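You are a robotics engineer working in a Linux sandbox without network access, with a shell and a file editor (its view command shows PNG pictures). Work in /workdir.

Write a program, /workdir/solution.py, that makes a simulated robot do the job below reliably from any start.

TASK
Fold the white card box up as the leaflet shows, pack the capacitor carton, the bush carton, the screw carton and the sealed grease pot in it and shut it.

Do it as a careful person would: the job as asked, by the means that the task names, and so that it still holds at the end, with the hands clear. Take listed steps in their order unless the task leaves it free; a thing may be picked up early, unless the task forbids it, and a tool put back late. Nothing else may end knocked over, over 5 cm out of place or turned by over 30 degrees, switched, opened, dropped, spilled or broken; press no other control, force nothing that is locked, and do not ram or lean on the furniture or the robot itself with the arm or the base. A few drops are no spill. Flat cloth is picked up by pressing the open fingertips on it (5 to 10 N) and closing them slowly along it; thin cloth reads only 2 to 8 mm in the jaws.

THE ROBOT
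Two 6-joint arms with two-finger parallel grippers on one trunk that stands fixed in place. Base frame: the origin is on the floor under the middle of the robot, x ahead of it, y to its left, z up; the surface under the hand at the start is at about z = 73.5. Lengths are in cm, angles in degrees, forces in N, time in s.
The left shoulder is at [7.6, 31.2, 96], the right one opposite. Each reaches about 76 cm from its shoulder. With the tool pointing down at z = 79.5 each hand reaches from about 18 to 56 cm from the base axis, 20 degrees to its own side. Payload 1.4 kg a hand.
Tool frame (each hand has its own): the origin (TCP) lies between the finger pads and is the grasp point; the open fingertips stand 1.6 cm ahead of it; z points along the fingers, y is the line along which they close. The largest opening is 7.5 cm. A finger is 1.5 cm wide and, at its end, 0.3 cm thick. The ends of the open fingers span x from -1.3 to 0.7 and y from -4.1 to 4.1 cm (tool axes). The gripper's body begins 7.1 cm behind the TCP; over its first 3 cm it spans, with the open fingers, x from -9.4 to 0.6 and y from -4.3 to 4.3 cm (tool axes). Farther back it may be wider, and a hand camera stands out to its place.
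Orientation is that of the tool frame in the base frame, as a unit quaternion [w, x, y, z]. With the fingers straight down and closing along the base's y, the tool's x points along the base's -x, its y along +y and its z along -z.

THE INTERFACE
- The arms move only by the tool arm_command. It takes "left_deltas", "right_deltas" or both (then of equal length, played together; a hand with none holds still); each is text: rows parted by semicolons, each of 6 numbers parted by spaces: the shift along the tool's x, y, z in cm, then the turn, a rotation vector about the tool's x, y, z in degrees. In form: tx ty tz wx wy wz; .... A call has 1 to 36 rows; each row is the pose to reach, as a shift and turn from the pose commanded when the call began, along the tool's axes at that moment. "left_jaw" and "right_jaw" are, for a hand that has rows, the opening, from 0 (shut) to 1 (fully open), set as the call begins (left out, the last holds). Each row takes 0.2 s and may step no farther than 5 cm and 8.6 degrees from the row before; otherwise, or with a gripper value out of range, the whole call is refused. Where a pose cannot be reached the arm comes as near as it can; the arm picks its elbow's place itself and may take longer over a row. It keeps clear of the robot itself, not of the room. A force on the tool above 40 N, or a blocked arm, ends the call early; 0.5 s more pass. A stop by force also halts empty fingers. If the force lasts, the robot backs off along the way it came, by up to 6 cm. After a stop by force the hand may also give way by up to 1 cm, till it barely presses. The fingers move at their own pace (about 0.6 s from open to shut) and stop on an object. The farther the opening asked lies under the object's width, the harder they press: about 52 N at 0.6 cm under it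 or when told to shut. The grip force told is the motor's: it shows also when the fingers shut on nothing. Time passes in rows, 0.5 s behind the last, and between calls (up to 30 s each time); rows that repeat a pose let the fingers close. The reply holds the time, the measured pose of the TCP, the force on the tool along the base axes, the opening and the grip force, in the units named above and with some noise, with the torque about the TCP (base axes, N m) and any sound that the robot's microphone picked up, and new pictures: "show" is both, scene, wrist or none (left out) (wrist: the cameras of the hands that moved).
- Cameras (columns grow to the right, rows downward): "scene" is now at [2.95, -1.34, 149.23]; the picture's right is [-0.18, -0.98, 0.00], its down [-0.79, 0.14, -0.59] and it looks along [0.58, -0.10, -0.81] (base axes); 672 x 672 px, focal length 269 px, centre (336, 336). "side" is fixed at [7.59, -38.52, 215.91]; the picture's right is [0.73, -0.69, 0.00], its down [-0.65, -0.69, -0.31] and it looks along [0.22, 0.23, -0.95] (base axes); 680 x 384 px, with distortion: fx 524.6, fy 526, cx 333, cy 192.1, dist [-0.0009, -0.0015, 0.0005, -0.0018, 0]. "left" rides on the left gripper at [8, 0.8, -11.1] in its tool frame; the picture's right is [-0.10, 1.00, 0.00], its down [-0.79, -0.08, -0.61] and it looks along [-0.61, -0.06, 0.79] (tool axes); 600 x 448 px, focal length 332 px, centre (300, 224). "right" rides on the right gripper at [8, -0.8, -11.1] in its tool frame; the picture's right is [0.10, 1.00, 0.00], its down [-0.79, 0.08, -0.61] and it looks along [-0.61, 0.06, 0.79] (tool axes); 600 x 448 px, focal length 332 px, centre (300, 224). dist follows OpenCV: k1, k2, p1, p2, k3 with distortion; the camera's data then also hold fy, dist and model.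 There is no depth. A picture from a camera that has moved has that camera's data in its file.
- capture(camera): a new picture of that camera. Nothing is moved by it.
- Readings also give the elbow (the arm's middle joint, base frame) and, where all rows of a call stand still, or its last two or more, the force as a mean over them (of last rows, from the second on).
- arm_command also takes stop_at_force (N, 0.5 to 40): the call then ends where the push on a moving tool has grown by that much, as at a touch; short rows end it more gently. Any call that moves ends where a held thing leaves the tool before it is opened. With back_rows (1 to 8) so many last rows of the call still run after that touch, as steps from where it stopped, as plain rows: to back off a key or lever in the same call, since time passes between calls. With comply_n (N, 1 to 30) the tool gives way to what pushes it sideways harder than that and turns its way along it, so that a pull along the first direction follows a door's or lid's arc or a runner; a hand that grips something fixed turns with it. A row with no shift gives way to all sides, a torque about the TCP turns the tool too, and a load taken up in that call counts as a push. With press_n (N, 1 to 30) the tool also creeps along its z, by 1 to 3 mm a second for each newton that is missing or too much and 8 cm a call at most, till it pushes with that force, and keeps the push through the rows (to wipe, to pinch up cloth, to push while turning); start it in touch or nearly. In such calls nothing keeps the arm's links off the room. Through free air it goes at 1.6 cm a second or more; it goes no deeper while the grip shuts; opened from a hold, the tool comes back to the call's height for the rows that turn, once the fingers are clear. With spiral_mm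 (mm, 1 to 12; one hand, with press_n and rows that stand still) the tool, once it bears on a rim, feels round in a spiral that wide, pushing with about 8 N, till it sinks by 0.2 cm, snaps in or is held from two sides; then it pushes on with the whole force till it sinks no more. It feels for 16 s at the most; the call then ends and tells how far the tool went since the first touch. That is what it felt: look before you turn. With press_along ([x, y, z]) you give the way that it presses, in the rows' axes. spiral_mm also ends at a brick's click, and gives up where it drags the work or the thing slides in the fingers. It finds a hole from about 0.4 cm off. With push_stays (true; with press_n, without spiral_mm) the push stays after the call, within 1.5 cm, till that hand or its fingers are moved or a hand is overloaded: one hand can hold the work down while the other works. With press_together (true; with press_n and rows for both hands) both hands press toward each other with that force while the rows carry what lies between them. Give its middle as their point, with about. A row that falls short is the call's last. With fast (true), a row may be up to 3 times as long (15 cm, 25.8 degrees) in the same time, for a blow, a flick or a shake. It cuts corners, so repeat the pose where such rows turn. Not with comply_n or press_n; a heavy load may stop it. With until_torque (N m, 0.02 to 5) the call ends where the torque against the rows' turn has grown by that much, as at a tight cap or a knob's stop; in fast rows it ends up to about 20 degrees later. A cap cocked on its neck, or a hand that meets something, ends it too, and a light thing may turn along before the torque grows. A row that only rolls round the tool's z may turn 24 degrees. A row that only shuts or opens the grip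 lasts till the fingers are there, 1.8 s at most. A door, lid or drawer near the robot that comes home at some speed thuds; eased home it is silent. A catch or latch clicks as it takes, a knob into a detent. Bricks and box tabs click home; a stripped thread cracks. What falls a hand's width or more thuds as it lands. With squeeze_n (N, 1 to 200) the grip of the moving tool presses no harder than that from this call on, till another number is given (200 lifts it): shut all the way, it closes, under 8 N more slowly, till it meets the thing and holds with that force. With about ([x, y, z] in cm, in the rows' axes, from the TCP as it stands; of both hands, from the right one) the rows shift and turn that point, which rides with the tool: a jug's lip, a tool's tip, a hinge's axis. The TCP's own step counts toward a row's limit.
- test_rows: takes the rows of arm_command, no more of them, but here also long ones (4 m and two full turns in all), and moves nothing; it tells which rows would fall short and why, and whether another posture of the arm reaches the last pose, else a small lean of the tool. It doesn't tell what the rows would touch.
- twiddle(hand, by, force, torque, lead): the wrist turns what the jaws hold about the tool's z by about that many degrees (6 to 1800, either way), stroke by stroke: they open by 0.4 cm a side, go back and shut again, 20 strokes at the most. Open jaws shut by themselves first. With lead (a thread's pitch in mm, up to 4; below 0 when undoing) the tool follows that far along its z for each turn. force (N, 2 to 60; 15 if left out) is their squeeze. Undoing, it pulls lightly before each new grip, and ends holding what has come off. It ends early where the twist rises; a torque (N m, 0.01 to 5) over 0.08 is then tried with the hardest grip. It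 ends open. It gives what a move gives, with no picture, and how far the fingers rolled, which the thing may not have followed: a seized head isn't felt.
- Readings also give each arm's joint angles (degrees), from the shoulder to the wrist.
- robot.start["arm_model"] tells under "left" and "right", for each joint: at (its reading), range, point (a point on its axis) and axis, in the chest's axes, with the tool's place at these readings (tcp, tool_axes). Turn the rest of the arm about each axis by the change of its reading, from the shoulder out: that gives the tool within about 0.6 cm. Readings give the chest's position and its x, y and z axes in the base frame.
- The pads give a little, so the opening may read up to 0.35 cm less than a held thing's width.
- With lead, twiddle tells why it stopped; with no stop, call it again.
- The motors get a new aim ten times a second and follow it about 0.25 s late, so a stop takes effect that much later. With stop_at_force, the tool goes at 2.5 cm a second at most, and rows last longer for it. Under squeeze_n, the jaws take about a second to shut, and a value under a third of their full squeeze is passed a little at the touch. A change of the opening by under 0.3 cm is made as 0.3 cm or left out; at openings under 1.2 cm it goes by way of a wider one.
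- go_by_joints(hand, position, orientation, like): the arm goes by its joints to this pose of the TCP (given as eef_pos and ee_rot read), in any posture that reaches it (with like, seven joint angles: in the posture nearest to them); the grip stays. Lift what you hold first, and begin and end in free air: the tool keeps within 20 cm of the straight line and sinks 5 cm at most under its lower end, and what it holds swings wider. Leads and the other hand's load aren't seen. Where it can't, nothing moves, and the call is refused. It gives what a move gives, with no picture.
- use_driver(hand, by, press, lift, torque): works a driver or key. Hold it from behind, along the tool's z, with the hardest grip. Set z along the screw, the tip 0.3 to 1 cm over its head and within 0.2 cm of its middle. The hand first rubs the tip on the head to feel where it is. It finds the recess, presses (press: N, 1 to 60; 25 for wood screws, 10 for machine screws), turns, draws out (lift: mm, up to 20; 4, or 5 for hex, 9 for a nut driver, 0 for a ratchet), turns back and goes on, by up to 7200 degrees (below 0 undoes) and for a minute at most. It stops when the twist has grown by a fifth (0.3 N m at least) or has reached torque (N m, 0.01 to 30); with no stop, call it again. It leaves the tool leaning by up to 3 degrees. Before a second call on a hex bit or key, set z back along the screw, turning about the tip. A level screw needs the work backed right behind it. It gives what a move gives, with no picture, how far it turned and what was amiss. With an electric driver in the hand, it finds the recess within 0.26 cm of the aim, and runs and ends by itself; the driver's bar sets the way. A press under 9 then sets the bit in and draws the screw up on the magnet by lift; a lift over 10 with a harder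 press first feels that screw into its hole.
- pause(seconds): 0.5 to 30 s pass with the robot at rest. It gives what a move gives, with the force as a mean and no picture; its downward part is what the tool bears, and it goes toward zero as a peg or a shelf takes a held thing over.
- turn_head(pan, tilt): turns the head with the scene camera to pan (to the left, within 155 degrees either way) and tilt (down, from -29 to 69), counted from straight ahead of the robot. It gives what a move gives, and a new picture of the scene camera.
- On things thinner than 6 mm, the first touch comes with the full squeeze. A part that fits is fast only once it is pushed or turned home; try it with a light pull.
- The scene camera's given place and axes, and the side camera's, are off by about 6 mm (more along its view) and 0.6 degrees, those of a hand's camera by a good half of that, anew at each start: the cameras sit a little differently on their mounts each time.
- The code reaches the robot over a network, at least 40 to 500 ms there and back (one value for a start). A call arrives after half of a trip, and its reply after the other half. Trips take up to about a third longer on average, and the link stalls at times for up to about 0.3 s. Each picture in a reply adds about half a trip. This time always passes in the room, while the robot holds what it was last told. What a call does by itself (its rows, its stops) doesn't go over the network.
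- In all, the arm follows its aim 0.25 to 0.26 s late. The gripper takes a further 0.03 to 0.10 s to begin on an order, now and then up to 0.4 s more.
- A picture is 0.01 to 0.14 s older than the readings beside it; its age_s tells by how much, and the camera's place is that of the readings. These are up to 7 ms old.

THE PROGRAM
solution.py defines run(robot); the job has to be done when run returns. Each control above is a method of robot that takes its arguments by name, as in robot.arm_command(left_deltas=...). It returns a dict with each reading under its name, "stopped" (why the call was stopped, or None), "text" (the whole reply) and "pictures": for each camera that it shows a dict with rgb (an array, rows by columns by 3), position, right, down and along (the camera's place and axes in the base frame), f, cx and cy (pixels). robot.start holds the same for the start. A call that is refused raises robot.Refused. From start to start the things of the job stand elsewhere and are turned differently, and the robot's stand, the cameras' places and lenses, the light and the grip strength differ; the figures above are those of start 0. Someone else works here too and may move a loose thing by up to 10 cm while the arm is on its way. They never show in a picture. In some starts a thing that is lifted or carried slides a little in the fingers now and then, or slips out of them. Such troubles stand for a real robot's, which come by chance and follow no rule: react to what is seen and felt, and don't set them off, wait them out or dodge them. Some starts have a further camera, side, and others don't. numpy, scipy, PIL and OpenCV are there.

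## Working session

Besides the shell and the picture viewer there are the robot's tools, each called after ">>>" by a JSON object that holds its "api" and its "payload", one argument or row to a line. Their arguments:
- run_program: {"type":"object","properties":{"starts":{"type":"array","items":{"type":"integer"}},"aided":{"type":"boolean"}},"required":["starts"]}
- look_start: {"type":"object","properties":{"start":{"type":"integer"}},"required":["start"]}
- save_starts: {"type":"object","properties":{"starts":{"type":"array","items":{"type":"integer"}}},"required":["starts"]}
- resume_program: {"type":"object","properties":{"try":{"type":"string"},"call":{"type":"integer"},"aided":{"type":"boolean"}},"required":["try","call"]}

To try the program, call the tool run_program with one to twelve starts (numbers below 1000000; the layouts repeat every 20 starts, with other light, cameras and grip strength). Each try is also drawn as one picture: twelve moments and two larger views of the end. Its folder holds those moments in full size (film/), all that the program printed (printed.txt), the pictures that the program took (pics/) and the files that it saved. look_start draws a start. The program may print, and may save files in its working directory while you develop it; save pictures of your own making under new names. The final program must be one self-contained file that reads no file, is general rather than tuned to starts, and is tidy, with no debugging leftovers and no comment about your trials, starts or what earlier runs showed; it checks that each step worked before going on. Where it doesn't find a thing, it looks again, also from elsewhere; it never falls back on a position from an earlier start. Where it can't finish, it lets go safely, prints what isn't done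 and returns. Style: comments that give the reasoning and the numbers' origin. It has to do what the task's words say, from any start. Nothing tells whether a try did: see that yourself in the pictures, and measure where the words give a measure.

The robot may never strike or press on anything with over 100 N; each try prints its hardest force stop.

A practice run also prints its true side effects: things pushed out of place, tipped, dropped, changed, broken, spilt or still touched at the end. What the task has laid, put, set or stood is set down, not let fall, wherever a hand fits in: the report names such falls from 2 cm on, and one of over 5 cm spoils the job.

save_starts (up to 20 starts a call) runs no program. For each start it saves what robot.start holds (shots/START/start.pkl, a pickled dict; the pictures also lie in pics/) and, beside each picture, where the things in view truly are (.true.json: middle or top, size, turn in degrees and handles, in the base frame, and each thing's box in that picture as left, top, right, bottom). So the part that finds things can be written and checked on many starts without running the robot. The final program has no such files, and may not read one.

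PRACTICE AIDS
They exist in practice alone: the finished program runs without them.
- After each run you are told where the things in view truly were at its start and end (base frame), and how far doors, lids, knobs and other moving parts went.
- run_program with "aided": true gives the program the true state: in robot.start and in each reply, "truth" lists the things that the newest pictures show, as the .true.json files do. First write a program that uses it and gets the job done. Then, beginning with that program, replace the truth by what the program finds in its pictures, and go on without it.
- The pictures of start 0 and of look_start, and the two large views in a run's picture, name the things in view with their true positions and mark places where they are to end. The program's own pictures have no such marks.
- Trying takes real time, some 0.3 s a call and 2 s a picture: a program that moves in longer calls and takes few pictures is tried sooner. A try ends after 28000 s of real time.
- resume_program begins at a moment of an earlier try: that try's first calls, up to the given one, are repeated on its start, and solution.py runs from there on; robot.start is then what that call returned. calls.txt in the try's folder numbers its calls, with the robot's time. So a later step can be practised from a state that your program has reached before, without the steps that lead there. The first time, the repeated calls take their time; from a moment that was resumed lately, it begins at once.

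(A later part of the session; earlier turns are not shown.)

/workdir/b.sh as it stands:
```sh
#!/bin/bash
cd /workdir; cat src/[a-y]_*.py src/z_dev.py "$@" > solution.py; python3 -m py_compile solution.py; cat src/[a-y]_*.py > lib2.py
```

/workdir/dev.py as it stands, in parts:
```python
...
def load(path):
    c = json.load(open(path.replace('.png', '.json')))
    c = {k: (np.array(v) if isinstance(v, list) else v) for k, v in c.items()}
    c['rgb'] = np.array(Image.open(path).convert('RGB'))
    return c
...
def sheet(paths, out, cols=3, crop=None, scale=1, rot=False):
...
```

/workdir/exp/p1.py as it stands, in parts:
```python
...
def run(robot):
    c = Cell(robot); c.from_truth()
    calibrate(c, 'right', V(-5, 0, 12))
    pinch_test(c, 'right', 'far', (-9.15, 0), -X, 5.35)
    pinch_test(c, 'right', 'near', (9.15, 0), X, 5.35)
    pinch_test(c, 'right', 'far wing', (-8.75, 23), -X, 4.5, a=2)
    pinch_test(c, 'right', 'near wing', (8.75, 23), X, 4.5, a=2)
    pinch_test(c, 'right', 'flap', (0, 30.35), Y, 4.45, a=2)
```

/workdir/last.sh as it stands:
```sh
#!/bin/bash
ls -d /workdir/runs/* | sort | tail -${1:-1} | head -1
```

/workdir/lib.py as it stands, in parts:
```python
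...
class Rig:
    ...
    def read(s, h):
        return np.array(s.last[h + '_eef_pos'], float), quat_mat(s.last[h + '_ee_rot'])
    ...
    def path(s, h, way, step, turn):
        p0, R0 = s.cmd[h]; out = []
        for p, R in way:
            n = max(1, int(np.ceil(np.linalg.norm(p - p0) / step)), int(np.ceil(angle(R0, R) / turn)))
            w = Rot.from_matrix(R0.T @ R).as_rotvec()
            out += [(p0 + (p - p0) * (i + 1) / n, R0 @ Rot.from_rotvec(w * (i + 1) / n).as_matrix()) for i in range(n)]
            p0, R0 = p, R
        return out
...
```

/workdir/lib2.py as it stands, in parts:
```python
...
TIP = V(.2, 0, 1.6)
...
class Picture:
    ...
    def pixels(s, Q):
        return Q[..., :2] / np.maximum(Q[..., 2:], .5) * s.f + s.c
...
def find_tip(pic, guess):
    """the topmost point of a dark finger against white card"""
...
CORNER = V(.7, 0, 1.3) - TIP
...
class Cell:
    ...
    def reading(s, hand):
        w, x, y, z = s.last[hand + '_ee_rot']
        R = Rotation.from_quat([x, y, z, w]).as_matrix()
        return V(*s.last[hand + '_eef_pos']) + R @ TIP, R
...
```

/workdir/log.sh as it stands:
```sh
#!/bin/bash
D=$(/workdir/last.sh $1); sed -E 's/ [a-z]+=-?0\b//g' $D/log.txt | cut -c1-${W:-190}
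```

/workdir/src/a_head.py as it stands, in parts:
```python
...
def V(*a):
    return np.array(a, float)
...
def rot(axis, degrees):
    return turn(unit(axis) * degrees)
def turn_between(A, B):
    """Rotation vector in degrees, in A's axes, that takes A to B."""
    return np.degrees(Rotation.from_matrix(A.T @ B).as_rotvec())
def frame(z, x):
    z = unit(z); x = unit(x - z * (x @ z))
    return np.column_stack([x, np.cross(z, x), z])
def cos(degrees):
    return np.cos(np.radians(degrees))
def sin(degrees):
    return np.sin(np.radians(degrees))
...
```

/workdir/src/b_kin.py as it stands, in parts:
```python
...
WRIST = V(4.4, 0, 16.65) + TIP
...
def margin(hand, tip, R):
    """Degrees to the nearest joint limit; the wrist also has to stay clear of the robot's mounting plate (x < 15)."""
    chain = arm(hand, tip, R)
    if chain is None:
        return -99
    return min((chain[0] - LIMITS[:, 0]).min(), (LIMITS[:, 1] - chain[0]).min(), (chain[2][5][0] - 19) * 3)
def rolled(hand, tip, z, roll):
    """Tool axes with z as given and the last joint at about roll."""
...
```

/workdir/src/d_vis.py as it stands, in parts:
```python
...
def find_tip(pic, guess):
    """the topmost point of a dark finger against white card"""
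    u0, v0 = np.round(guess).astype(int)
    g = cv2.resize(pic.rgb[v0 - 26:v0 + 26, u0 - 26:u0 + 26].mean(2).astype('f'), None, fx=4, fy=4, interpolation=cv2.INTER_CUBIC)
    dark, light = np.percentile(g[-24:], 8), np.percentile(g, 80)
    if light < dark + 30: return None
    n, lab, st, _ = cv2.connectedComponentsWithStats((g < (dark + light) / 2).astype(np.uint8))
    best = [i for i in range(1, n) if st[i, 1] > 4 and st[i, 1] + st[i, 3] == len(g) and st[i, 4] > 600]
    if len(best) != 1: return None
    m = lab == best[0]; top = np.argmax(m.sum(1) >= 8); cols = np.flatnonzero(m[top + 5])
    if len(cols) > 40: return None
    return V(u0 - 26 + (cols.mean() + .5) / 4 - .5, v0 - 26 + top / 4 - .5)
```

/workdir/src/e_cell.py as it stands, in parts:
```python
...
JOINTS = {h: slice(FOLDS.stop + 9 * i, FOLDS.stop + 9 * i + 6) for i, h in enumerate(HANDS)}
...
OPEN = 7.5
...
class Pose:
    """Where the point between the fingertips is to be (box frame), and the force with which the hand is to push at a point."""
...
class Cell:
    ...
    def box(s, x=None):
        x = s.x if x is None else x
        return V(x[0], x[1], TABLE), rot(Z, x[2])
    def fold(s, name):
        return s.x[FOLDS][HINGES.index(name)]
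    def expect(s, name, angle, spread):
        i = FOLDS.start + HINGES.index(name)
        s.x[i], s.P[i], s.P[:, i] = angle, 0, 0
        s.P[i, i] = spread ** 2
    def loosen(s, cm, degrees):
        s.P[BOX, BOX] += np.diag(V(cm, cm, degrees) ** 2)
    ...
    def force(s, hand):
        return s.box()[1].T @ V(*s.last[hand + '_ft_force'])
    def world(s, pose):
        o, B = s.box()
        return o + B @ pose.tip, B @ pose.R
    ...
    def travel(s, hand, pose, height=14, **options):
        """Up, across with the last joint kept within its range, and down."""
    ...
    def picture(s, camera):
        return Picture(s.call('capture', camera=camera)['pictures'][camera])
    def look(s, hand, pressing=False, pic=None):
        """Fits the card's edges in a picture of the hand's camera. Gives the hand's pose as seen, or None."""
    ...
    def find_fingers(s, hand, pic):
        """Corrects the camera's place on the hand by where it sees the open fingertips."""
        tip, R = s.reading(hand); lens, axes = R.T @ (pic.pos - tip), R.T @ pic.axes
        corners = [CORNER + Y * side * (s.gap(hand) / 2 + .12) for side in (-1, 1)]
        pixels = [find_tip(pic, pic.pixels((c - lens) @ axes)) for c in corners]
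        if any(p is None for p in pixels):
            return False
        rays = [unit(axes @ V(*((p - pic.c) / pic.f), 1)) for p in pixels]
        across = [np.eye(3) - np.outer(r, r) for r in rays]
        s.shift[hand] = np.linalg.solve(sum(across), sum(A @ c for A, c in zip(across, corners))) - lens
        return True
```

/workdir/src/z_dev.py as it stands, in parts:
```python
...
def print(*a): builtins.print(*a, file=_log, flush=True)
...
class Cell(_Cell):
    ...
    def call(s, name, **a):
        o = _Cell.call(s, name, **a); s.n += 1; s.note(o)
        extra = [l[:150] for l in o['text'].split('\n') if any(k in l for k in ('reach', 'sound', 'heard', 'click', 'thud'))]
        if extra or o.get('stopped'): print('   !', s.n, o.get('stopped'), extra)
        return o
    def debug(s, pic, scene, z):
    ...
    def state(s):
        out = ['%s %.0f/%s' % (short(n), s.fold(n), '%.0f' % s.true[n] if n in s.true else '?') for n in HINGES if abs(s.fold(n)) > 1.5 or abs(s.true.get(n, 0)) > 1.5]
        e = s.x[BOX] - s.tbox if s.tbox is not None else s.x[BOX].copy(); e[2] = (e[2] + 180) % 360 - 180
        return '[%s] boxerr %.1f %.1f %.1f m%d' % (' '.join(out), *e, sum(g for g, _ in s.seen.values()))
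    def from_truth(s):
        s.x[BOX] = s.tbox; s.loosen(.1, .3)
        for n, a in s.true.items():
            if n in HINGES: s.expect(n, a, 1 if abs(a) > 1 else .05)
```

>>> {"api": "run_program", "payload": {
  "starts": [1],
  "aided": true
}}

```text
start 1: the program crashed; ended at 56 s after 46 calls; force stops 14, the hardest at 61 N; side effects: kitbox lid is still touched; picture: runs/023_start1/film.png
truly, at the start (base frame, cm): white card box middle [37.6, -16.0, 73.6], turned 172.0 degrees; capacitor carton middle [46.7, 17.5, 75.8], turned -127.0 degrees; white card box inside top [37.5, -16.1, 73.8], turned 172.0 degrees; bush carton middle [37.7, 15.5, 75.7], turned -127.0 degrees; screw carton middle [38.0, 24.1, 75.6], turned -127.0 degrees; sealed grease pot middle [29.8, 21.5, 75.7], turned -127.0 degrees; white card box right side middle [25.9, -14.3, 73.6], turned to -0.0 degrees (shut 90.0, open 0.0); white card box right front ear middle [27.4, -3.2, 73.6], turned to -0.0 degrees (shut 90.0, open 0.0); white card box front wall middle [39.1, -4.8, 73.6], turned to -0.0 degrees (shut 90.0, open 0.0); white card box wall top middle [39.6, -1.8, 73.6], turned to -0.0 degrees (shut 90.0, open 0.0); white card box inner wall middle [40.0, 1.1, 73.6], turned to -0.0 degrees (shut 90.0, open 0.0); white card box right back ear middle [24.3, -25.5, 73.6], turned to 0.0 degrees (shut 90.0, open 0.0); spares board middle [38.6, 19.2, 74.1], turned -127.0 degrees; white card box back wall middle [36.0, -27.2, 73.6], turned to -0.0 degrees (shut 90.0, open 0.0); white card box left side middle [49.3, -17.6, 73.6], turned to 0.0 degrees (shut 90.0, open 0.0); white card box left front ear middle [50.8, -6.5, 73.6], turned to -0.0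 degrees (shut 90.0, open 0.0)
truly, at the end (base frame, cm): white card box middle [38.0, -16.2, 73.7], turned 171.0 degrees; capacitor carton middle [46.7, 17.5, 75.8], turned -127.0 degrees; white card box inside top [37.9, -16.4, 73.8], turned 171.0 degrees; bush carton middle [37.7, 15.5, 75.7], turned -127.0 degrees; screw carton middle [38.0, 24.1, 75.6], turned -127.0 degrees; sealed grease pot middle [29.8, 21.5, 75.7], turned -127.0 degrees; white card box left lid wing middle [45.2, -40.1, 73.7], turned to 0.2 degrees (shut 90.0, open 0.0); white card box left back ear middle [47.9, -29.1, 73.7], turned to 0.0 degrees (shut 90.0, open 0.0); white card box lid middle [34.6, -38.1, 73.6], turned to 0.0 degrees (shut 90.0, open 0.0); white card box back wall middle [36.3, -27.4, 73.7], turned to -0.0 degrees (shut 90.0, open 0.0); white card box lid flap middle [33.1, -48.3, 73.7], turned to 0.0 degrees (shut 90.0, open 0.0); white card box left side middle [49.6, -18.0, 73.7], turned to 0.0 degrees (shut 90.0, open 0.0); white card box right lid wing middle [23.9, -36.8, 73.6], turned to 0.0 degrees (shut 90.0, open 0.0); white card box right back ear middle [24.6, -25.6, 73.7], turned to 0.0 degrees (shut 90.0, open 0.0); spares board middle [38.6, 19.2, 74.1], turned -127.0 degrees; white card box right side middle [26.3, -14.4, 73.7], turned to 0.0 degrees (shut 90.0, open 0.0)
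truly, parts that move: white card box right side turns from 90 (shut) to 0 (open) degrees: -0 at the start, -0 to -0 on the way, 0 at the end; white card box right front ear turns from 90 (shut) to 0 (open) degrees: -0 at the start, -0 to -0 on the way, 0 at the end; white card box front wall turns from 90 (shut) to 0 (open) degrees: -0 at the start, -0 to -0 on the way, 0 at the end; white card box wall top turns from 90 (shut) to 0 (open) degrees: -0 at the start, -0 to -0 on the way, 0 at the end; white card box inner wall turns from 90 (shut) to 0 (open) degrees: -0 at the start, -0 to -0 on the way, 0 at the end; white card box right back ear turns from 90 (shut) to 0 (open) degrees: 0 at the start, 0 to 0 on the way, 0 at the end; white card box back wall turns from 90 (shut) to 0 (open) degrees: -0 at the start, -0 to -0 on the way, -0 at the end; white card box left side turns from 90 (shut) to 0 (open) degrees: 0 at the start, 0 to 0 on the way, 0 at the end
Traceback (most recent call last):
  File "solution.py", line 429, in run
    pinch_test(c, 'right', 'far wing', (-8.75, 23), -X, 4.5, a=2)
    ~~~~~~~~~~^^^^^^^^^^^^^^^^^^^^^^^^^^^^^^^^^^^^^^^^^^^^^^^^^^^
  File "solution.py", line 411, in pinch_test
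    y = v.R[:, 1] * np.sign(v.R[:, 1] @ out); th = -np.degrees(np.arcsin(y[2])) - 2.2
        ^^^
AttributeError: 'NoneType' object has no attribute 'R'
```

```bash
cd /workdir; W=230 ./log.sh
```

```text
2 cal right True [-1.29  0.51  1.37] [-0.23 -1.23 -0.74  3.81  1.94 -1.54] [] boxerr 0.0 0.0 -0.0 m137
far side 1 [46, 45]
4 hover | rd in 0.36 z 7.18 th 0.2 | vis in 0.25 z 7.22 th 0.4 | F -0 1 cop 0.4 g 7.49 0.0 [] boxerr -0.5 0.2 -0.1 m72
6 low | rd in 0.88 z 1.43 th 0.3 | vis in 0.73 z 1.49 th 0.6 | F 6 6 cop -4.9 g 7.49 0.0 [] boxerr -0.7 0.2 0.0 m84
8 8N | rd in 1.21 z 0.98 th -0.2 | vis in 0.78 z 1.65 th 0.7 | F 4 28 cop -4.3 g 7.49 0.0 [] boxerr -0.7 0.2 0.1 m93
   ! 9 stopped in row 3 (right hand): the force on the tool passed its limit at 42 N (the readings are from after the stop); the commanded pose is now the measured one []
10 F | rd in 0.95 z 1.31 th 0.3 | vis in 0.79 z 1.77 th 0.6 | F -0 16 cop -4.7 g 7.49 0.0 [] boxerr -0.8 0.2 0.0 m102
   ! 11 stopped in row 2 (right hand): the force on the tool passed its limit at 47 N (the readings are from after the stop); the commanded pose is now the measured one []
11 th -1.3 | rd in 0.96 z 1.35 th 0.1 | vis  | F 5 15 cop -5.1 g 7.49 0.0 
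   ! 12 stopped in row 3 (right hand): the force on the tool passed its limit at 48 N (the readings are from after the stop); the commanded pose is now the measured one []
13 shut | rd in 0.59 z 1.38 th -0.2 | vis in 0.71 z 1.81 th -0.6 | F 6 12 cop -4.4 g 6.83 0.5 [] boxerr -1.0 0.1 -0.1 m109
   ! 14 stopped in row 2 (right hand): the force on the tool passed its limit at 50 N (the readings are from after the stop); the commanded pose is now the measured one []
14 th -2.8 | rd in 0.60 z 1.44 th -0.7 | vis  | F -1 14 cop 2.1 g 6.94 0.2 
   ! 15 stopped in row 3 (right hand): the force on the tool passed its limit at 57 N (the readings are from after the stop); the commanded pose is now the measured one []
16 lean 19 | rd in 0.48 z 1.45 th 11.0 | vis in 0.68 z 1.60 th 10.4 | F -2 16 cop -3.6 g 6.94 0.1 [far 22/0] boxerr -1.1 0.2 -0.2 m65
   ! 17 stopped in row 4 (right hand): the force on the tool passed its limit at 57 N (the readings are from after the stop); the commanded pose is now the measured one []
18 lean 38 | rd in 0.06 z 1.57 th 24.8 | vis in 0.42 z 1.49 th 24.0 | F -6 17 cop -3.2 g 6.94 0.1 [far 41/0] boxerr -1.4 0.2 0.4 m38
   ! 19 stopped in row 3 (right hand): the force on the tool passed its limit at 52 N (the readings are from after the stop); the commanded pose is now the measured one []
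20 free | rd in 0.08 z 1.71 th 33.6 | vis in 0.21 z 1.61 th 33.3 | F -5 9 cop -2.5 g 7.49 0.1 [far 19/0] boxerr -1.1 0.1 -0.3 m38
near side -1 [19, 28]
22 hover | rd in 0.79 z 7.01 th 2.4 | vis in 0.61 z 6.91 th 2.8 | F 1 2 cop 1.0 g 7.49 0.0 [far 19/0] boxerr -1.3 1.2 0.4 m113
24 low | rd in 0.25 z 1.22 th 2.2 | vis in 0.15 z 1.19 th 2.4 | F 2 10 cop -2.4 g 7.49 0.0 [far 19/0] boxerr -1.2 1.1 0.4 m53
   ! 25 stopped in row 3 (right hand): the force on the tool passed its limit at 46 N (the readings are from after the stop); the commanded pose is now the measured one []
26 8N | rd in 0.30 z 1.17 th 2.0 | vis in 0.16 z 1.05 th 2.7 | F -0 12 cop -3.6 g 7.49 0.0 [far 19/0] boxerr -1.3 1.2 0.4 m58
   ! 27 stopped in row 5 (right hand): the force on the tool passed its limit at 49 N (the readings are from after the stop); the commanded pose is now the measured one []
28 F | rd in 0.34 z 1.20 th 1.8 | vis in 0.18 z 1.09 th 2.5 | F 0 9 cop -4.6 g 7.49 0.1 [far 19/0] boxerr -1.3 1.2 0.3 m58
   ! 29 stopped in row 1 (right hand): the force on the tool passed its limit at 40 N (the readings are from after the stop); the commanded pose is now the measured one ["right hand out of reach, approached as far as the arm can: 
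29 th -3.2 | rd in 0.37 z 1.25 th 0.9 | vis  | F 1 7 cop -3.4 g 7.49 0.1 
   ! 30 stopped in row 2 (right hand): the force on the tool passed its limit at 61 N (the readings are from after the stop); the commanded pose is now the measured one []
31 shut | rd in 0.45 z 1.24 th -0.7 | vis in 0.12 z 1.39 th 0.2 | F -1 6 cop -5.1 g 6.86 0.0 [far 19/0] boxerr -1.4 1.3 0.1 m80
   ! 32 stopped in row 1 (right hand): the force on the tool passed its limit at 41 N (the readings are from after the stop); the commanded pose is now the measured one []
32 th -4.7 | rd in 0.49 z 1.28 th -1.4 | vis  | F -1 3 cop -2.3 g 6.9 0.0 
   ! 33 stopped in row 4 (right hand): the force on the tool passed its limit at 51 N (the readings are from after the stop); the commanded pose is now the measured one []
34 lean 19 | rd in 0.25 z 1.23 th 11.1 | vis in 0.01 z 1.24 th 11.6 | F -1 5 cop -4.8 g 6.86 0.1 [near 21/-0 far 19/0] boxerr -1.2 1.3 0.3 m39
36 lean 38 | rd in 0.04 z 0.57 th 35.6 | vis  | F -4 36 cop -2.5 g 6.75 0.1 [near 42/-0 far 19/0] boxerr -1.2 1.3 0.3 m20
38 free | rd in 1.03 z 3.56 th 14.6 | vis in 1.03 z 3.57 th 14.6 | F -4 -2 cop 1.7 g 7.49 0.0 [far 19/0] boxerr -1.3 1.5 0.5 m79
far wing side -1 [33, 24]
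40 hover | rd in 2.17 z 7.20 th 0.1 | vis  | F 1 2 cop -0.9 g 7.49 0.2 [far 19/0] boxerr -1.3 1.5 0.5 m12
42 low | rd in 1.94 z 1.37 th -0.0 | vis  | F -5 8 cop -2.8 g 7.49 0.1 [far 19/0] boxerr -1.3 1.5 0.5 m12
44 8N | rd in 2.24 z 1.01 th -0.9 | vis  | F 1 28 cop -4.4 g 7.49 0.1 [far 19/0] boxerr -1.3 1.5 0.5 m25
   ! 45 stopped in row 3 (right hand): the force on the tool passed its limit at 40 N (the readings are from after the stop); the commanded pose is now the measured one []
46 F | rd in 2.05 z 1.21 th -0.5 | vis  | F 2 17 cop -4.8 g 7.49 0.1 [far 19/0] boxerr -1.3 1.5 0.5 m17
```

```bash
cd /workdir; cat > tmp/t4.py <<'EOF'
import sys; sys.path.insert(0,'.')
exec(open('lib2.py').read()); import pickle
from dev import sheet
np.set_printoptions(precision=2, suppress=True, linewidth=200)
ims=[]
class R_: pass
for i in range(20):
    r=R_(); r.start=pickle.load(open(f'shots/{i}/start.pkl','rb')); c=Cell(r)
    for h in ('right',):
        pic=Picture(r.start['pictures'][h]); tip,R=c.reading(h); lens, axes = R.T @ (pic.pos - tip), R.T @ pic.axes
        G=[pic.pixels((CORNER+Y*s*3.87-lens)@axes) for s in(-1,1)]
        im=pic.rgb.copy()
        for g in G: cv2.circle(im,tuple(int(v) for v in g),2,(255,0,0),-1)
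        ims.append(im[140:240,180:420])
        print(i,'f %.0f'%pic.f,lens+TIP,G[0],G[1],[find_tip(pic,g) for g in G])
sheet(ims,'tmp/a.png',cols=4,scale=1.4)
EOF
python3 tmp/t4.py
```

```text
0 f 332 [  8.04  -0.79 -11.01] [210.61 175.84] [389.67 191.54] [array([214.62, 174.5 ]), array([387.12, 189.5 ])]
1 f 332 [  8.06  -0.72 -11.03] [208.65 176.38] [387.52 191.65] [array([213.88, 166.75]), None]
2 f 332 [  8.06  -0.77 -11.05] [209.1  176.54] [387.79 191.17] [array([208.38, 172.25]), None]
3 f 332 [  8.06  -0.74 -11.05] [209.04 175.84] [387.79 190.79] [array([217. , 178.5]), array([393.12, 193.5 ])]
4 f 332 [  7.76  -0.77 -10.77] [207.97 173.25] [391.79 188.63] [array([217.5 , 177.75]), None]
5 f 332 [  8.08  -0.85 -11.04] [211.52 176.92] [389.99 192.08] [array([204.88, 175.25]), array([378.38, 189.5 ])]
6 f 332 [  8.05  -0.73 -11.05] [209.23 176.14] [387.99 191.16] [array([218.75, 174.  ]), None]
7 f 332 [  7.99  -0.72 -11.03] [208.31 175.23] [387.67 190.52] [array([211.88, 182.25]), None]
8 f 332 [  8.04  -0.82 -11.07] [211.7  176.14] [390.23 191.25] [array([215.62, 177.  ]), array([385.25, 190.75])]
9 f 332 [  8.06  -0.71 -11.04] [208.45 176.19] [387.26 191.29] [array([210.88, 176.  ]), array([409.88, 172.  ])]
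10 f 332 [  8.01  -0.83 -11.03] [211.64 176.12] [390.73 191.18] [array([208.62, 177.75]), None]
11 f 332 [  8.02  -0.85 -11.04] [211.59 175.17] [390.51 190.39] [array([208.75, 173.25]), array([392.5, 189.5])]
12 f 332 [  8.04  -0.84 -11.02] [211.81 175.48] [390.84 190.68] [None, array([388.62, 184.25])]
13 f 332 [  8.03  -0.78 -11.05] [209.94 175.27] [388.84 190.37] [array([209.75, 180.75]), array([411.12, 178.75])]
14 f 332 [  8.01  -0.85 -11.04] [211.57 175.97] [390.52 191.07] [array([204.5, 179. ]), None]
15 f 332 [  8.05  -0.83 -11.06] [211.58 176.25] [390.19 190.92] [array([206., 180.]), array([388.75, 195.  ])]
16 f 332 [  8.06  -0.81 -11.02] [211.31 176.88] [390.19 191.69] [array([212.25, 166.5 ]), None]
17 f 332 [  8.04  -0.81 -11.09] [211.52 175.82] [389.89 190.89] [array([204.5, 172. ]), None]
18 f 332 [  8.09  -0.83 -11.02] [211.32 177.7 ] [389.98 192.6 ] [array([210.62, 183.75]), array([384.75, 198.25])]
19 f 332 [  8.01  -0.76 -11.05] [209.3  175.27] [388.37 190.27] [array([204.25, 185.  ]), array([386.5 , 200.25])]
```

View /workdir/tmp/a.png

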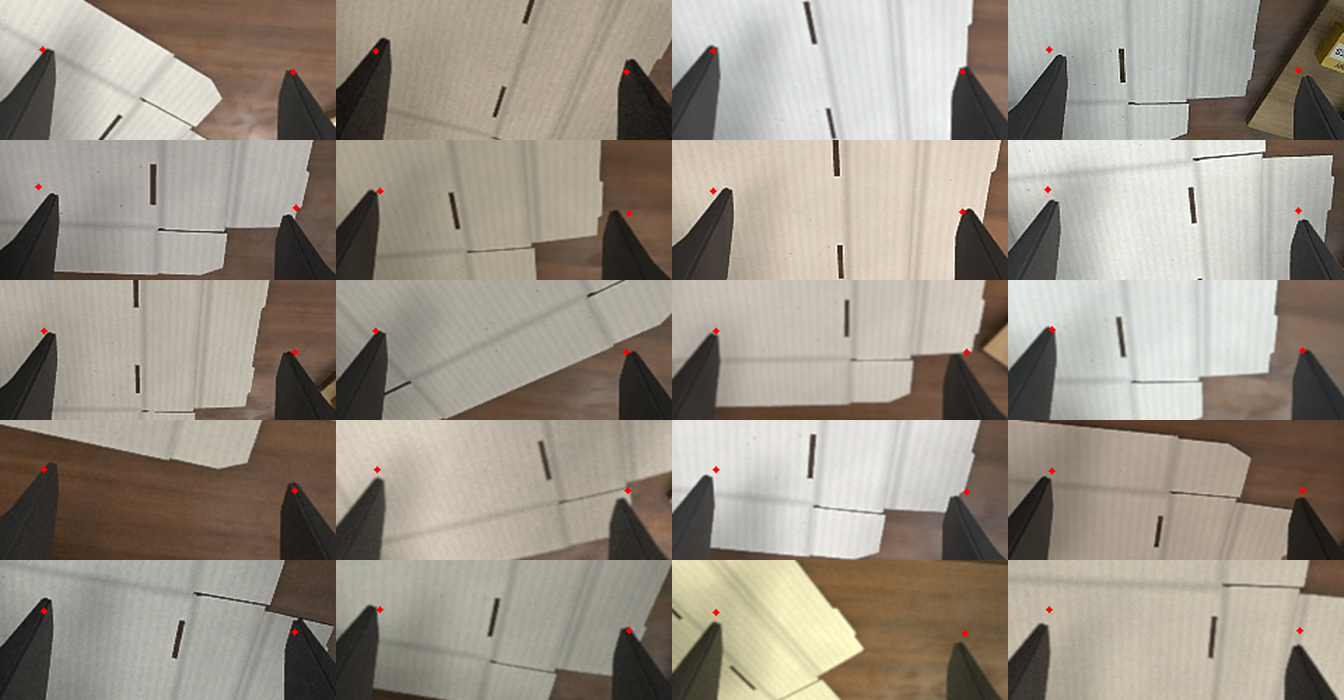

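```bash
cd /workdir; python3 - <<'EOF'
import re
p='src/d_vis.py'; s=open(p).read()
s=s.replace("pic.rgb[v0 - 26:v0 + 26, u0 - 26:u0 + 26].mean(2).astype('f')","pic.rgb[v0 - 26:v0 + 26, u0 - 26:u0 + 26, 0].astype('f')")
s=s.replace("(g < (dark + light) / 2)","(g < min(dark + .4 * (light - dark), 2 * dark + 10))")
open(p,'w').write(s)
p='src/e_cell.py'; s=open(p).read()
s=s.replace("""        s.shift[hand] = np.linalg.solve(sum(across), sum(A @ c for A, c in zip(across, corners))) - lens
        return True""","""        shift = np.linalg.solve(sum(across) + .005 * np.eye(3), sum(A @ (c - lens) for A, c in zip(across, corners)))
        if np.linalg.norm(shift) > 1.5:
            return False
        s.shift[hand] = shift
        return True""").replace("/ 2 + .12)","/ 2 + .08)")
open(p,'w').write(s)
p='src/z_dev.py'; s=open(p).read()
s=s.replace("""        if extra or o.get('stopped'): print('   !', s.n, o.get('stopped'), extra)
""","""        if extra or o.get('stopped'): print('   !', s.n, (o.get('stopped') or '')[:90], extra)
        if 'passed its limit' in (o.get('stopped') or '') and 'stop_at_force' not in a:
            s.stops = getattr(s, 'stops', 0) + 1
            if s.stops > getattr(s, 'allow', 1): raise SystemExit
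""")
open(p,'w').write(s)
p='exp/p1.py'; s=open(p).read()
s=s.replace("V(-5, 0, 12)","V(5, 2, 10)")
open(p,'w').write(s)
EOF
./b.sh exp/p1.py; python3 tmp/t4.py | cut -c60-
```

```text
54] [array([214.5 , 174.75]), array([387.12, 189.75])]
65] [array([213.88, 167.25]), array([390.25, 182.25])]
17] [array([208.25, 172.5 ]), array([390.62, 186.5 ])]
79] [array([217.12, 178.75]), array([393.25, 193.75])]
63] [array([217.38, 177.75]), array([385., 193.])]
08] [array([205.25, 175.75]), array([378.5 , 189.75])]
16] [array([218.75, 174.  ]), array([391.12, 189.  ])]
52] [array([211.88, 182.5 ]), None]
25] [array([215.75, 177.25]), array([385.25, 191.  ])]
29] [array([211.  , 176.25]), array([391.12, 190.5 ])]
.18] [array([208.5, 178. ]), array([382. , 192.5])]
.39] [array([208.75, 173.5 ]), array([392.5 , 189.75])]
.68] [array([216.38, 170.  ]), array([388.75, 184.5 ])]
.37] [array([209.62, 181.25]), array([383.38, 195.75])]
.07] [array([204.5, 179. ]), None]
.92] [array([205.88, 180.25]), array([388.75, 195.25])]
.69] [array([212.38, 166.75]), None]
.89] [array([204.5 , 172.25]), array([386.62, 188.25])]
.6 ] [array([210.62, 184.  ]), array([384.88, 198.5 ])]
.27] [array([204.12, 185.5 ]), array([386.5 , 200.75])]
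```

>>> {"api": "run_program", "payload": {
  "starts": [1],
  "aided": true
}}

```text
start 1: the program ran to its end; ended at 36 s after 32 calls; force stops 2, the hardest at 42 N; side effects: kitbox right side is still touched; picture: runs/024_start1/film.png
truly, at the start (base frame, cm): white card box middle [37.6, -16.0, 73.6], turned 172.0 degrees; capacitor carton middle [46.7, 17.5, 75.8], turned -127.0 degrees; white card box inside top [37.5, -16.1, 73.8], turned 172.0 degrees; bush carton middle [37.7, 15.5, 75.7], turned -127.0 degrees; screw carton middle [38.0, 24.1, 75.6], turned -127.0 degrees; sealed grease pot middle [29.8, 21.5, 75.7], turned -127.0 degrees; white card box right side middle [25.9, -14.3, 73.6], turned to -0.0 degrees (shut 90.0, open 0.0); white card box right front ear middle [27.4, -3.2, 73.6], turned to -0.0 degrees (shut 90.0, open 0.0); white card box front wall middle [39.1, -4.8, 73.6], turned to -0.0 degrees (shut 90.0, open 0.0); white card box wall top middle [39.6, -1.8, 73.6], turned to -0.0 degrees (shut 90.0, open 0.0); white card box inner wall middle [40.0, 1.1, 73.6], turned to -0.0 degrees (shut 90.0, open 0.0); white card box right back ear middle [24.3, -25.5, 73.6], turned to 0.0 degrees (shut 90.0, open 0.0); spares board middle [38.6, 19.2, 74.1], turned -127.0 degrees; white card box back wall middle [36.0, -27.2, 73.6], turned to -0.0 degrees (shut 90.0, open 0.0); white card box left side middle [49.3, -17.6, 73.6], turned to 0.0 degrees (shut 90.0, open 0.0); white card box left front ear middle [50.8, -6.5, 73.6], turned to -0.0 degrees (shut 90.0, open 0.0)
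truly, at the end (base frame, cm): white card box middle [37.1, -16.1, 73.6], turned 173.0 degrees; capacitor carton middle [46.7, 17.5, 75.8], turned -127.0 degrees; white card box inside top [37.1, -16.3, 73.8], turned 173.0 degrees; bush carton middle [37.7, 15.5, 75.7], turned -127.0 degrees; screw carton middle [38.0, 24.1, 75.6], turned -127.0 degrees; sealed grease pot middle [29.8, 21.5, 75.7], turned -127.0 degrees; white card box right side middle [25.4, -14.6, 73.6], turned to -0.0 degrees (shut 90.0, open 0.0); white card box right back ear middle [24.0, -25.7, 73.7], turned to 0.0 degrees (shut 90.0, open 0.0); white card box right front ear middle [26.9, -3.4, 73.7], turned to 0.0 degrees (shut 90.0, open 0.0); white card box back wall middle [35.7, -27.3, 73.7], turned to 0.0 degrees (shut 90.0, open 0.0); white card box front wall middle [38.6, -4.8, 73.7], turned to 0.0 degrees (shut 90.0, open 0.0); white card box wall top middle [39.0, -1.9, 73.7], turned to -0.0 degrees (shut 90.0, open 0.0); white card box inner wall middle [39.3, 1.0, 73.7], turned to -0.0 degrees (shut 90.0, open 0.0); white card box right lid wing middle [23.6, -37.0, 73.7], turned to 0.0 degrees (shut 90.0, open 0.0); white card box left side middle [48.7, -17.6, 74.4], turned to 16.6 degrees (shut 90.0, open 0.0); white card box lid middle [34.3, -38.0, 73.7], turned to -0.0 degrees (shut 90.0, open 0.0)
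truly, parts that move: white card box right side turns from 90 (shut) to 0 (open) degrees: -0 at the start, -0 to -0 on the way, -0 at the end; white card box right front ear turns from 90 (shut) to 0 (open) degrees: -0 at the start, -0 to -0 on the way, 0 at the end; white card box front wall turns from 90 (shut) to 0 (open) degrees: -0 at the start, -0 to 0.1 on the way, 0 at the end; white card box wall top turns from 90 (shut) to 0 (open) degrees: -0 at the start, -0 to -0 on the way, -0 at the end; white card box inner wall turns from 90 (shut) to 0 (open) degrees: -0 at the start, -0 to -0 on the way, -0 at the end; white card box right back ear turns from 90 (shut) to 0 (open) degrees: 0 at the start, 0 to 0 on the way, 0 at the end; white card box back wall turns from 90 (shut) to 0 (open) degrees: -0 at the start, -0 to -0 on the way, 0 at the end; white card box left side turns from 90 (shut) to 0 (open) degrees: 0 at the start, 0 to 21.4 on the way, 16.6 at the end
```

```bash
cd /workdir; W=230 ./log.sh
```

```text
2 cal right True [-0.29 -0.16 -0.28] [ 0.04  0.69 -0.71  1.59  1.94 -1.05] [] boxerr -0.1 -0.0 -0.0 m142
far side 1 [46, 45]
4 hover | rd in 1.29 z 7.09 th -0.0 | vis in 1.33 z 7.09 th -0.1 | F -8 -0 cop 1.3 g 7.49 0.0 [] boxerr -0.1 -0.3 -0.4 m101
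6 low | rd in 0.96 z 1.23 th -0.1 | vis in 0.86 z 1.27 th 0.1 | F -2 2 cop -1.8 g 7.49 0.1 [] boxerr -0.2 -0.2 -0.4 m103
8 8N | rd in 1.17 z -0.14 th -0.1 | vis in 0.99 z 0.12 th 0.3 | F 5 8 cop -6.4 g 7.49 0.1 [] boxerr -0.2 -0.2 -0.4 m94
10 F | rd in 1.36 z -0.46 th -0.3 | vis in 0.97 z 0.11 th 0.5 | F 2 24 cop -4.6 g 7.49 0.1 [] boxerr -0.2 -0.2 -0.4 m95
11 th -1.2 | rd in 1.23 z -0.44 th -0.5 | vis  | F -4 26 cop 0.2 g 7.49 0.0 
13 shut | rd in 0.72 z -0.45 th -1.1 | vis in 0.91 z 0.29 th -1.8 | F 1 25 cop -2.1 g 6.4 6.6 [] boxerr -0.8 -0.2 -0.5 m121
14 th -2.7 | rd in 0.47 z -0.51 th -1.4 | vis  | F 3 25 cop -3.2 g 5.89 12.5 
16 lean 19 | rd in 0.73 z -0.37 th 16.8 | vis in 0.60 z 0.27 th 16.9 | F -0 27 cop -4.4 g 5.77 7.3 [far 24/21] boxerr -0.9 -0.2 -0.5 m95
   ! 17 stopped in row 4 (right hand): the force on the tool passed its limit at 40 N (the reading []
18 lean 38 | rd in -0.37 z 0.75 th 39.2 | vis in -0.34 z 0.79 th 39.1 | F -0 5 cop -0.0 g 5.07 0.0 [far 40/17] boxerr -0.9 -0.2 -1.1 m37
20 free | rd in 1.96 z 2.76 th 13.7 | vis in 2.04 z 2.70 th 13.5 | F -5 1 cop 2.2 g 7.49 0.1 [far 20/17] boxerr -0.3 -0.1 -0.9 m106
near side -1 [18, 28]
22 hover | rd in 1.01 z 6.98 th 2.6 | vis in 0.75 z 6.80 th 3.1 | F 0 2 cop 0.4 g 7.49 0.0 [far 19/17] boxerr -0.9 0.1 -0.6 m91
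24 low | rd in 0.18 z 1.08 th 2.7 | vis in 0.07 z 0.99 th 2.9 | F 1 2 cop 3.1 g 7.49 0.0 [far 19/17] boxerr -0.9 0.3 -0.6 m47
26 8N | rd in -0.19 z 0.19 th 3.4 | vis in -0.29 z 0.17 th 3.9 | F 1 23 cop -2.6 g 7.45 0.0 [far 19/17] boxerr -0.9 0.3 -0.7 m50
   ! 27  ["right hand out of reach, approached as far as the arm can: row 3 (row 3: the arm would meet the robot's body; short by 0.5 cm and 1.0 degrees)"]
28 F | rd in -0.48 z -0.17 th 3.7 | vis in -0.32 z 0.07 th 3.6 | F 4 30 cop -3.4 g 7.41 0.0 [far 19/17] boxerr -1.0 0.3 -0.7 m50
   ! 29  ["right hand out of reach, approached as far as the arm can: row 1 (row 1: the arm would meet the robot's body; short by 1.5 cm and 3.0 degrees)"]
29 th -4.3 | rd in -0.48 z -0.17 th 3.7 | vis  | F 4 30 cop -3.4 g 7.41 0.1 
   ! 30  ["right hand out of reach, approached as far as the arm can: row 1 (row 1: the arm would meet the robot's body; short by 1.2 cm and 3.0 degrees)"]
31 shut | rd in -0.41 z 0.02 th 1.7 | vis in -0.30 z 0.12 th 1.8 | F -1 29 cop -2.4 g 5.54 0.0 [far 19/17] boxerr -1.0 0.2 -0.6 m55
   ! 32 stopped in row 1 (right hand): the force on the tool passed its limit at 42 N (the reading []
```

```bash
cd /workdir; cat > exp/k1.py <<'EOF'
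def rows_to(c, h, way):
    tip, R = c.aim[h]
    return '; '.join(' '.join('%.3f' % v for v in (*(R.T @ (t - Q @ TIP - tip) + TIP), *turn_between(R, Q))) for t, Q in way)
def run(robot):
    c = Cell(robot); h = 'right'; first = True
    for y in (-14, -37):
        for roll in (-100, -60, 0, 60, 100):
            line = []
            for lean in (-8, 0, 20, 38):
                z = V(-sin(lean), 0, -cos(lean)); res = None
                way = []
                for x in np.arange(40, 12, -1.5):
                    t = V(x, y, 72.5); way.append((t, rolled(h, t, z, roll)))
                o = robot.test_rows(right_deltas=rows_to(c, h, way)); txt = o['text']
                if first: print(txt); first = False
                import re
                m = re.search(r'rows? (\d+)[^:]*: ([^;]*)', txt)
                k = int(re.search(r'rows? (\d+)', txt).group(1)) - 1 if m else None
                line.append('%3d: %s' % (lean, 'ok' if k is None else 'x=%.1f w=%.1f %s' % (way[k][0][0], (way[k][0] - way[k][1] @ WRIST)[0], m.group(2)[-14:])))
            print(y, roll, ' | '.join(line))
EOF
./b.sh exp/k1.py
```

```text
(no output)
```

>>> {"api": "run_program", "payload": {
  "starts": [1]
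}}

```text
start 1: the program ran to its end; ended at 4 s after 40 calls; force stops 0; side effects: none; picture: runs/025_start1/film.png
truly, at the start (base frame, cm): white card box middle [37.6, -16.0, 73.6], turned 172.0 degrees; capacitor carton middle [46.7, 17.5, 75.8], turned -127.0 degrees; white card box inside top [37.5, -16.1, 73.8], turned 172.0 degrees; bush carton middle [37.7, 15.5, 75.7], turned -127.0 degrees; screw carton middle [38.0, 24.1, 75.6], turned -127.0 degrees; sealed grease pot middle [29.8, 21.5, 75.7], turned -127.0 degrees; white card box right side middle [25.9, -14.3, 73.6], turned to -0.0 degrees (shut 90.0, open 0.0); white card box right front ear middle [27.4, -3.2, 73.6], turned to -0.0 degrees (shut 90.0, open 0.0); white card box front wall middle [39.1, -4.8, 73.6], turned to -0.0 degrees (shut 90.0, open 0.0); white card box wall top middle [39.6, -1.8, 73.6], turned to -0.0 degrees (shut 90.0, open 0.0); white card box inner wall middle [40.0, 1.1, 73.6], turned to -0.0 degrees (shut 90.0, open 0.0); white card box right back ear middle [24.3, -25.5, 73.6], turned to 0.0 degrees (shut 90.0, open 0.0); spares board middle [38.6, 19.2, 74.1], turned -127.0 degrees; white card box back wall middle [36.0, -27.2, 73.6], turned to -0.0 degrees (shut 90.0, open 0.0); white card box left side middle [49.3, -17.6, 73.6], turned to 0.0 degrees (shut 90.0, open 0.0); white card box left front ear middle [50.8, -6.5, 73.6], turned to -0.0 degrees (shut 90.0, open 0.0)
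truly, at the end (base frame, cm): white card box middle [37.6, -16.0, 73.6], turned 172.0 degrees; capacitor carton middle [46.7, 17.5, 75.8], turned -127.0 degrees; white card box inside top [37.5, -16.1, 73.8], turned 172.0 degrees; bush carton middle [37.7, 15.5, 75.7], turned -127.0 degrees; screw carton middle [38.0, 24.1, 75.6], turned -127.0 degrees; sealed grease pot middle [29.8, 21.5, 75.7], turned -127.0 degrees; white card box right side middle [25.9, -14.3, 73.6], turned to -0.0 degrees (shut 90.0, open 0.0); white card box right front ear middle [27.4, -3.2, 73.6], turned to -0.0 degrees (shut 90.0, open 0.0); white card box front wall middle [39.1, -4.8, 73.6], turned to -0.0 degrees (shut 90.0, open 0.0); white card box wall top middle [39.6, -1.8, 73.6], turned to -0.0 degrees (shut 90.0, open 0.0); white card box inner wall middle [40.0, 1.1, 73.6], turned to -0.0 degrees (shut 90.0, open 0.0); white card box right back ear middle [24.3, -25.5, 73.6], turned to 0.0 degrees (shut 90.0, open 0.0); spares board middle [38.6, 19.2, 74.1], turned -127.0 degrees; white card box back wall middle [36.0, -27.2, 73.6], turned to -0.0 degrees (shut 90.0, open 0.0); white card box left side middle [49.3, -17.6, 73.6], turned to 0.0 degrees (shut 90.0, open 0.0); white card box left front ear middle [50.8, -6.5, 73.6], turned to -0.0 degrees (shut 90.0, open 0.0)
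truly, parts that move: white card box right side turns from 90 (shut) to 0 (open) degrees: -0 at the start, -0 to -0 on the way, -0 at the end; white card box right front ear turns from 90 (shut) to 0 (open) degrees: -0 at the start, -0 to -0 on the way, -0 at the end; white card box front wall turns from 90 (shut) to 0 (open) degrees: -0 at the start, -0 to -0 on the way, -0 at the end; white card box wall top turns from 90 (shut) to 0 (open) degrees: -0 at the start, -0 to -0 on the way, -0 at the end; white card box inner wall turns from 90 (shut) to 0 (open) degrees: -0 at the start, -0 to -0 on the way, -0 at the end; white card box right back ear turns from 90 (shut) to 0 (open) degrees: 0 at the start, 0 to 0 on the way, 0 at the end; white card box back wall turns from 90 (shut) to 0 (open) degrees: -0 at the start, -0 to -0 on the way, -0 at the end; white card box left side turns from 90 (shut) to 0 (open) degrees: 0 at the start, 0 to 0 on the way, 0 at the end
```

```bash
cd /workdir; W=400 ./log.sh
```

```text
right hand would fall short: row 9, 10, 11, 12, 13, 14, 15, 16, 17, 18, 19 (row 9: the arm would meet the robot's body; short by 0.8 cm and 1.0 degrees; no clear posture reaches the last pose from here)
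-14 -100  -8: x=28.0 w=21.5 e robot's body |   0: x=26.5 w=22.6 e robot's body |  20: x=23.5 w=26.4 e robot's body |  38: x=40.0 w=54.3  the shoulder)
-14 -60  -8: x=25.0 w=20.6 e robot's body |   0: x=25.0 w=23.5 e robot's body |  20: x=20.5 w=25.7 e robot's body |  38: x=40.0 w=54.3  the shoulder)
-14 0  -8: x=25.0 w=25.7 e robot's body |   0: x=22.0 w=25.3 e robot's body |  20: x=17.5 w=27.0 e robot's body |  38: x=40.0 w=54.3  the shoulder)
-14 60  -8: x=26.5 w=28.0 e robot's body |   0: x=23.5 w=27.6 e robot's body |  20: x=16.0 w=26.1 e robot's body |  38: x=40.0 w=54.3  the shoulder)
-14 100  -8: x=23.5 w=22.9 e robot's body |   0: x=20.5 w=22.5 e robot's body |  20: x=19.0 w=26.6 e robot's body |  38: x=40.0 w=54.3  the shoulder)
-37 -100  -8: x=23.5 w=20.9 e robot's body |   0: x=22.0 w=21.9 e robot's body |  20: x=19.0 w=25.0 e robot's body |  38: x=40.0 w=54.7  the shoulder)
-37 -60  -8: x=23.5 w=24.0 e robot's body |   0: x=20.5 w=23.5 e robot's body |  20: x=17.5 w=26.5 e robot's body |  38: x=40.0 w=54.7  the shoulder)
-37 0  -8: x=26.5 w=28.2 e robot's body |   0: x=25.0 w=29.3 e robot's body |  20: x=16.0 w=26.2 e robot's body |  38: x=40.0 w=54.7  the shoulder)
-37 60  -8: x=23.5 w=20.3 e robot's body |   0: x=22.0 w=21.5 e robot's body |  20: x=19.0 w=25.3 e robot's body |  38: x=40.0 w=54.7  the shoulder)
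-37 100  -8: x=26.5 w=20.8 e robot's body |   0: x=26.5 w=23.5 e robot's body |  20: x=23.5 w=27.2 e robot's body |  38: x=40.0 w=54.7  the shoulder)
```

```bash
cd /workdir
sed -i 's/(chain\[2\]\[5\]\[0\] - 19) \* 3/(chain[2][5][0] - 24) * 4/' src/b_kin.py
cat > src/g_pinch.py <<'EOF'
# crease point, direction in which the panel lies, panel length
CREASES = {'far': (V(-9.15, 0, T), -X, 5.35), 'near': (V(9.15, 0, T), X, 5.35),
           'far wing': (V(-8.75, 23.5, T), -X, 4.5), 'near wing': (V(8.75, 23.5, T), X, 4.5),
           'flap': (V(0, 30.35, T), Y, 4.45), 'inner': (V(0, -13.97, T), -Y, 5.86)}
def spring_back(peak):
    return max(0, .6 * (peak - 15))
class Pinch:
    def __init__(s, cell, hand, name):
        s.cell, s.hand, s.name = cell, hand, name
        s.crease, s.out, s.length = CREASES[name]
        s.axis = np.cross(s.out, Z)
        s.inside = 2
        options = []
        for side in (1, -1):
            for slant in range(-20, 31, 5):
                s.R = frame(-Z - side * np.tan(np.radians(slant)) * s.axis, side * s.axis)
                room = min(cell.margin(hand, s.pose(lean, gap, 20)) for lean, gap in ((0, OPEN), (35, 6), (35, 2)))
                options.append((min(room, 20) - .3 * abs(slant - 10), side, slant, s.R))
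        best = max(options, key=lambda o: o[0]); s.R = best[3]
        print(name, best[:3])
    def pose(s, lean, gap, press=0, height=0):
        at = s.crease - s.out * (s.inside + .3) + Z * (height - .012 * press); Q = rot(s.axis, lean)
        return Pose(at + Q @ s.out * (gap / 2 + .3), Q @ s.R, -press * (Z + .25 * s.out), at)
    def tilt(s, pose):
        y = pose.R[:, 1]
        return np.degrees(np.arcsin(y[2] * np.sign(y @ s.out)))
    def stroke(s):
        c, h, L = s.cell, s.hand, s.length
        angle = c.fold(s.name); reach = L * cos(angle); flat = angle < 5
        s.inside = min(OPEN - .9 - reach, L + .4)
        move = lambda *poses, **options: c.move(h, *poses, **options)
        move(s.pose(0, OPEN, 0, 1.5 + (0 if flat else 1)))
        move(s.pose(1, OPEN, 5), s.pose(1, OPEN, 20), step=.6); s.say('down a=%.1f' % s.inside)
        level = 0
        if flat:
            c.loosen(.1, .3); seen = c.look(h, pressing=True)
            level = 1 - s.tilt(seen) - 2.2; s.say('level %.1f' % level, seen)
        gap = s.inside + reach
        move(*[s.pose(level + 1.5, gap, 20)] * 4, gap=gap - 2, squeeze_n=10); s.say('shut')
        if flat:
            move(s.pose(level, c.gap(h), 20)); s.say('low')
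        lean = 35; gap = c.gap(h)
        move(s.pose(level + lean / 2, gap - .2, 20), s.pose(level + lean, gap - .7, 20), swing=4); s.say('lean')
        carried = lean + np.degrees(np.arcsin(min(1, (L * sin(angle) + s.inside * sin(lean)) / L)))
        peak = carried
        if carried > lean + 38:
            peak = 180 if s.inside > L else 135
            g1 = s.inside / (cos(lean) + sin(lean))
            gap = c.gap(h)
            move(*[s.pose(lean, g, 22) for g in np.linspace(gap, g1, 4)], gap=g1, squeeze_n=25); s.say('over')
            if s.inside > L - .7:
                lean = 14
                move(*[s.pose(l, g, 22) for l, g in ((32, 2.4), (26, 1.6), (lean, 1.4), (lean, 1.4))], gap=1.4); s.say('flat')
            else:
                peak = 115
        move(*[s.pose(lean, g, 8) for g in np.linspace(c.gap(h), OPEN, 4)], s.pose(lean / 2, OPEN, 0, 2), s.pose(0, OPEN, 0, 6), gap=OPEN)
        c.expect(s.name, max(angle, spring_back(peak)), 10); c.loosen(.7, 2)
        s.say('free', c.look(h))
    def say(s, t, v=None):
        c, h = s.cell, s.hand
        def d(p):
            y = p.R[:, 1] * np.sign(p.R[:, 1] @ s.out); q = p.tip - y * c.gap(h) / 2 - s.crease
            return '%.1f z%.2f th%.1f' % (-q @ s.out, q[2], s.tilt(p))
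        f = c.force(h); M = c.box()[1].T @ V(*c.last[h + '_wrist_torque'])
        print(c.n, t, '|', d(c.pose(h)), '| vis ' + d(v) if v else '', '| F %.0f %.0f cop %.1f' % (f @ s.out, f[2], M @ s.axis / max(f[2], 3) * 100), 'g', c.gap(h), c.last[h + '_gripper_force'], c.state() if v else '')
def pinch_up(cell, hand, name, goal):
    pinch = Pinch(cell, hand, name)
    cell.travel(hand, pinch.pose(0, OPEN, 0, 8), gap=OPEN)
    cell.loosen(.3, 1); pinch.say('hover', cell.look(hand))
    for _ in range(6):
        if cell.fold(name) >= goal:
            return
        pinch.stroke()
EOF
cat > exp/cal.py <<'EOF'
def calibrate(c, h, at=V(5, 2, 10)):
    R = c.box()[1].T @ rolled(h, c.world(Pose(at, np.eye(3)))[0], -Z, 0)
    c.travel(h, Pose(at, R), gap=OPEN); pic = c.picture(h); ok = c.find_fingers(h, pic); c.look(h, pic=pic)
    print(c.n, 'cal', h, ok, c.shift[h], c.x[JOINTS[h]], c.state())
EOF
cat > exp/p2.py <<'EOF'
def run(robot):
    c = Cell(robot); c.from_truth()
    calibrate(c, 'right')
    pinch_up(c, 'right', 'far wing', 85)
    pinch_up(c, 'right', 'near wing', 85)
    pinch_up(c, 'right', 'flap', 85)
EOF
./b.sh exp/cal.py exp/p2.py
```

```text
(no output)
```

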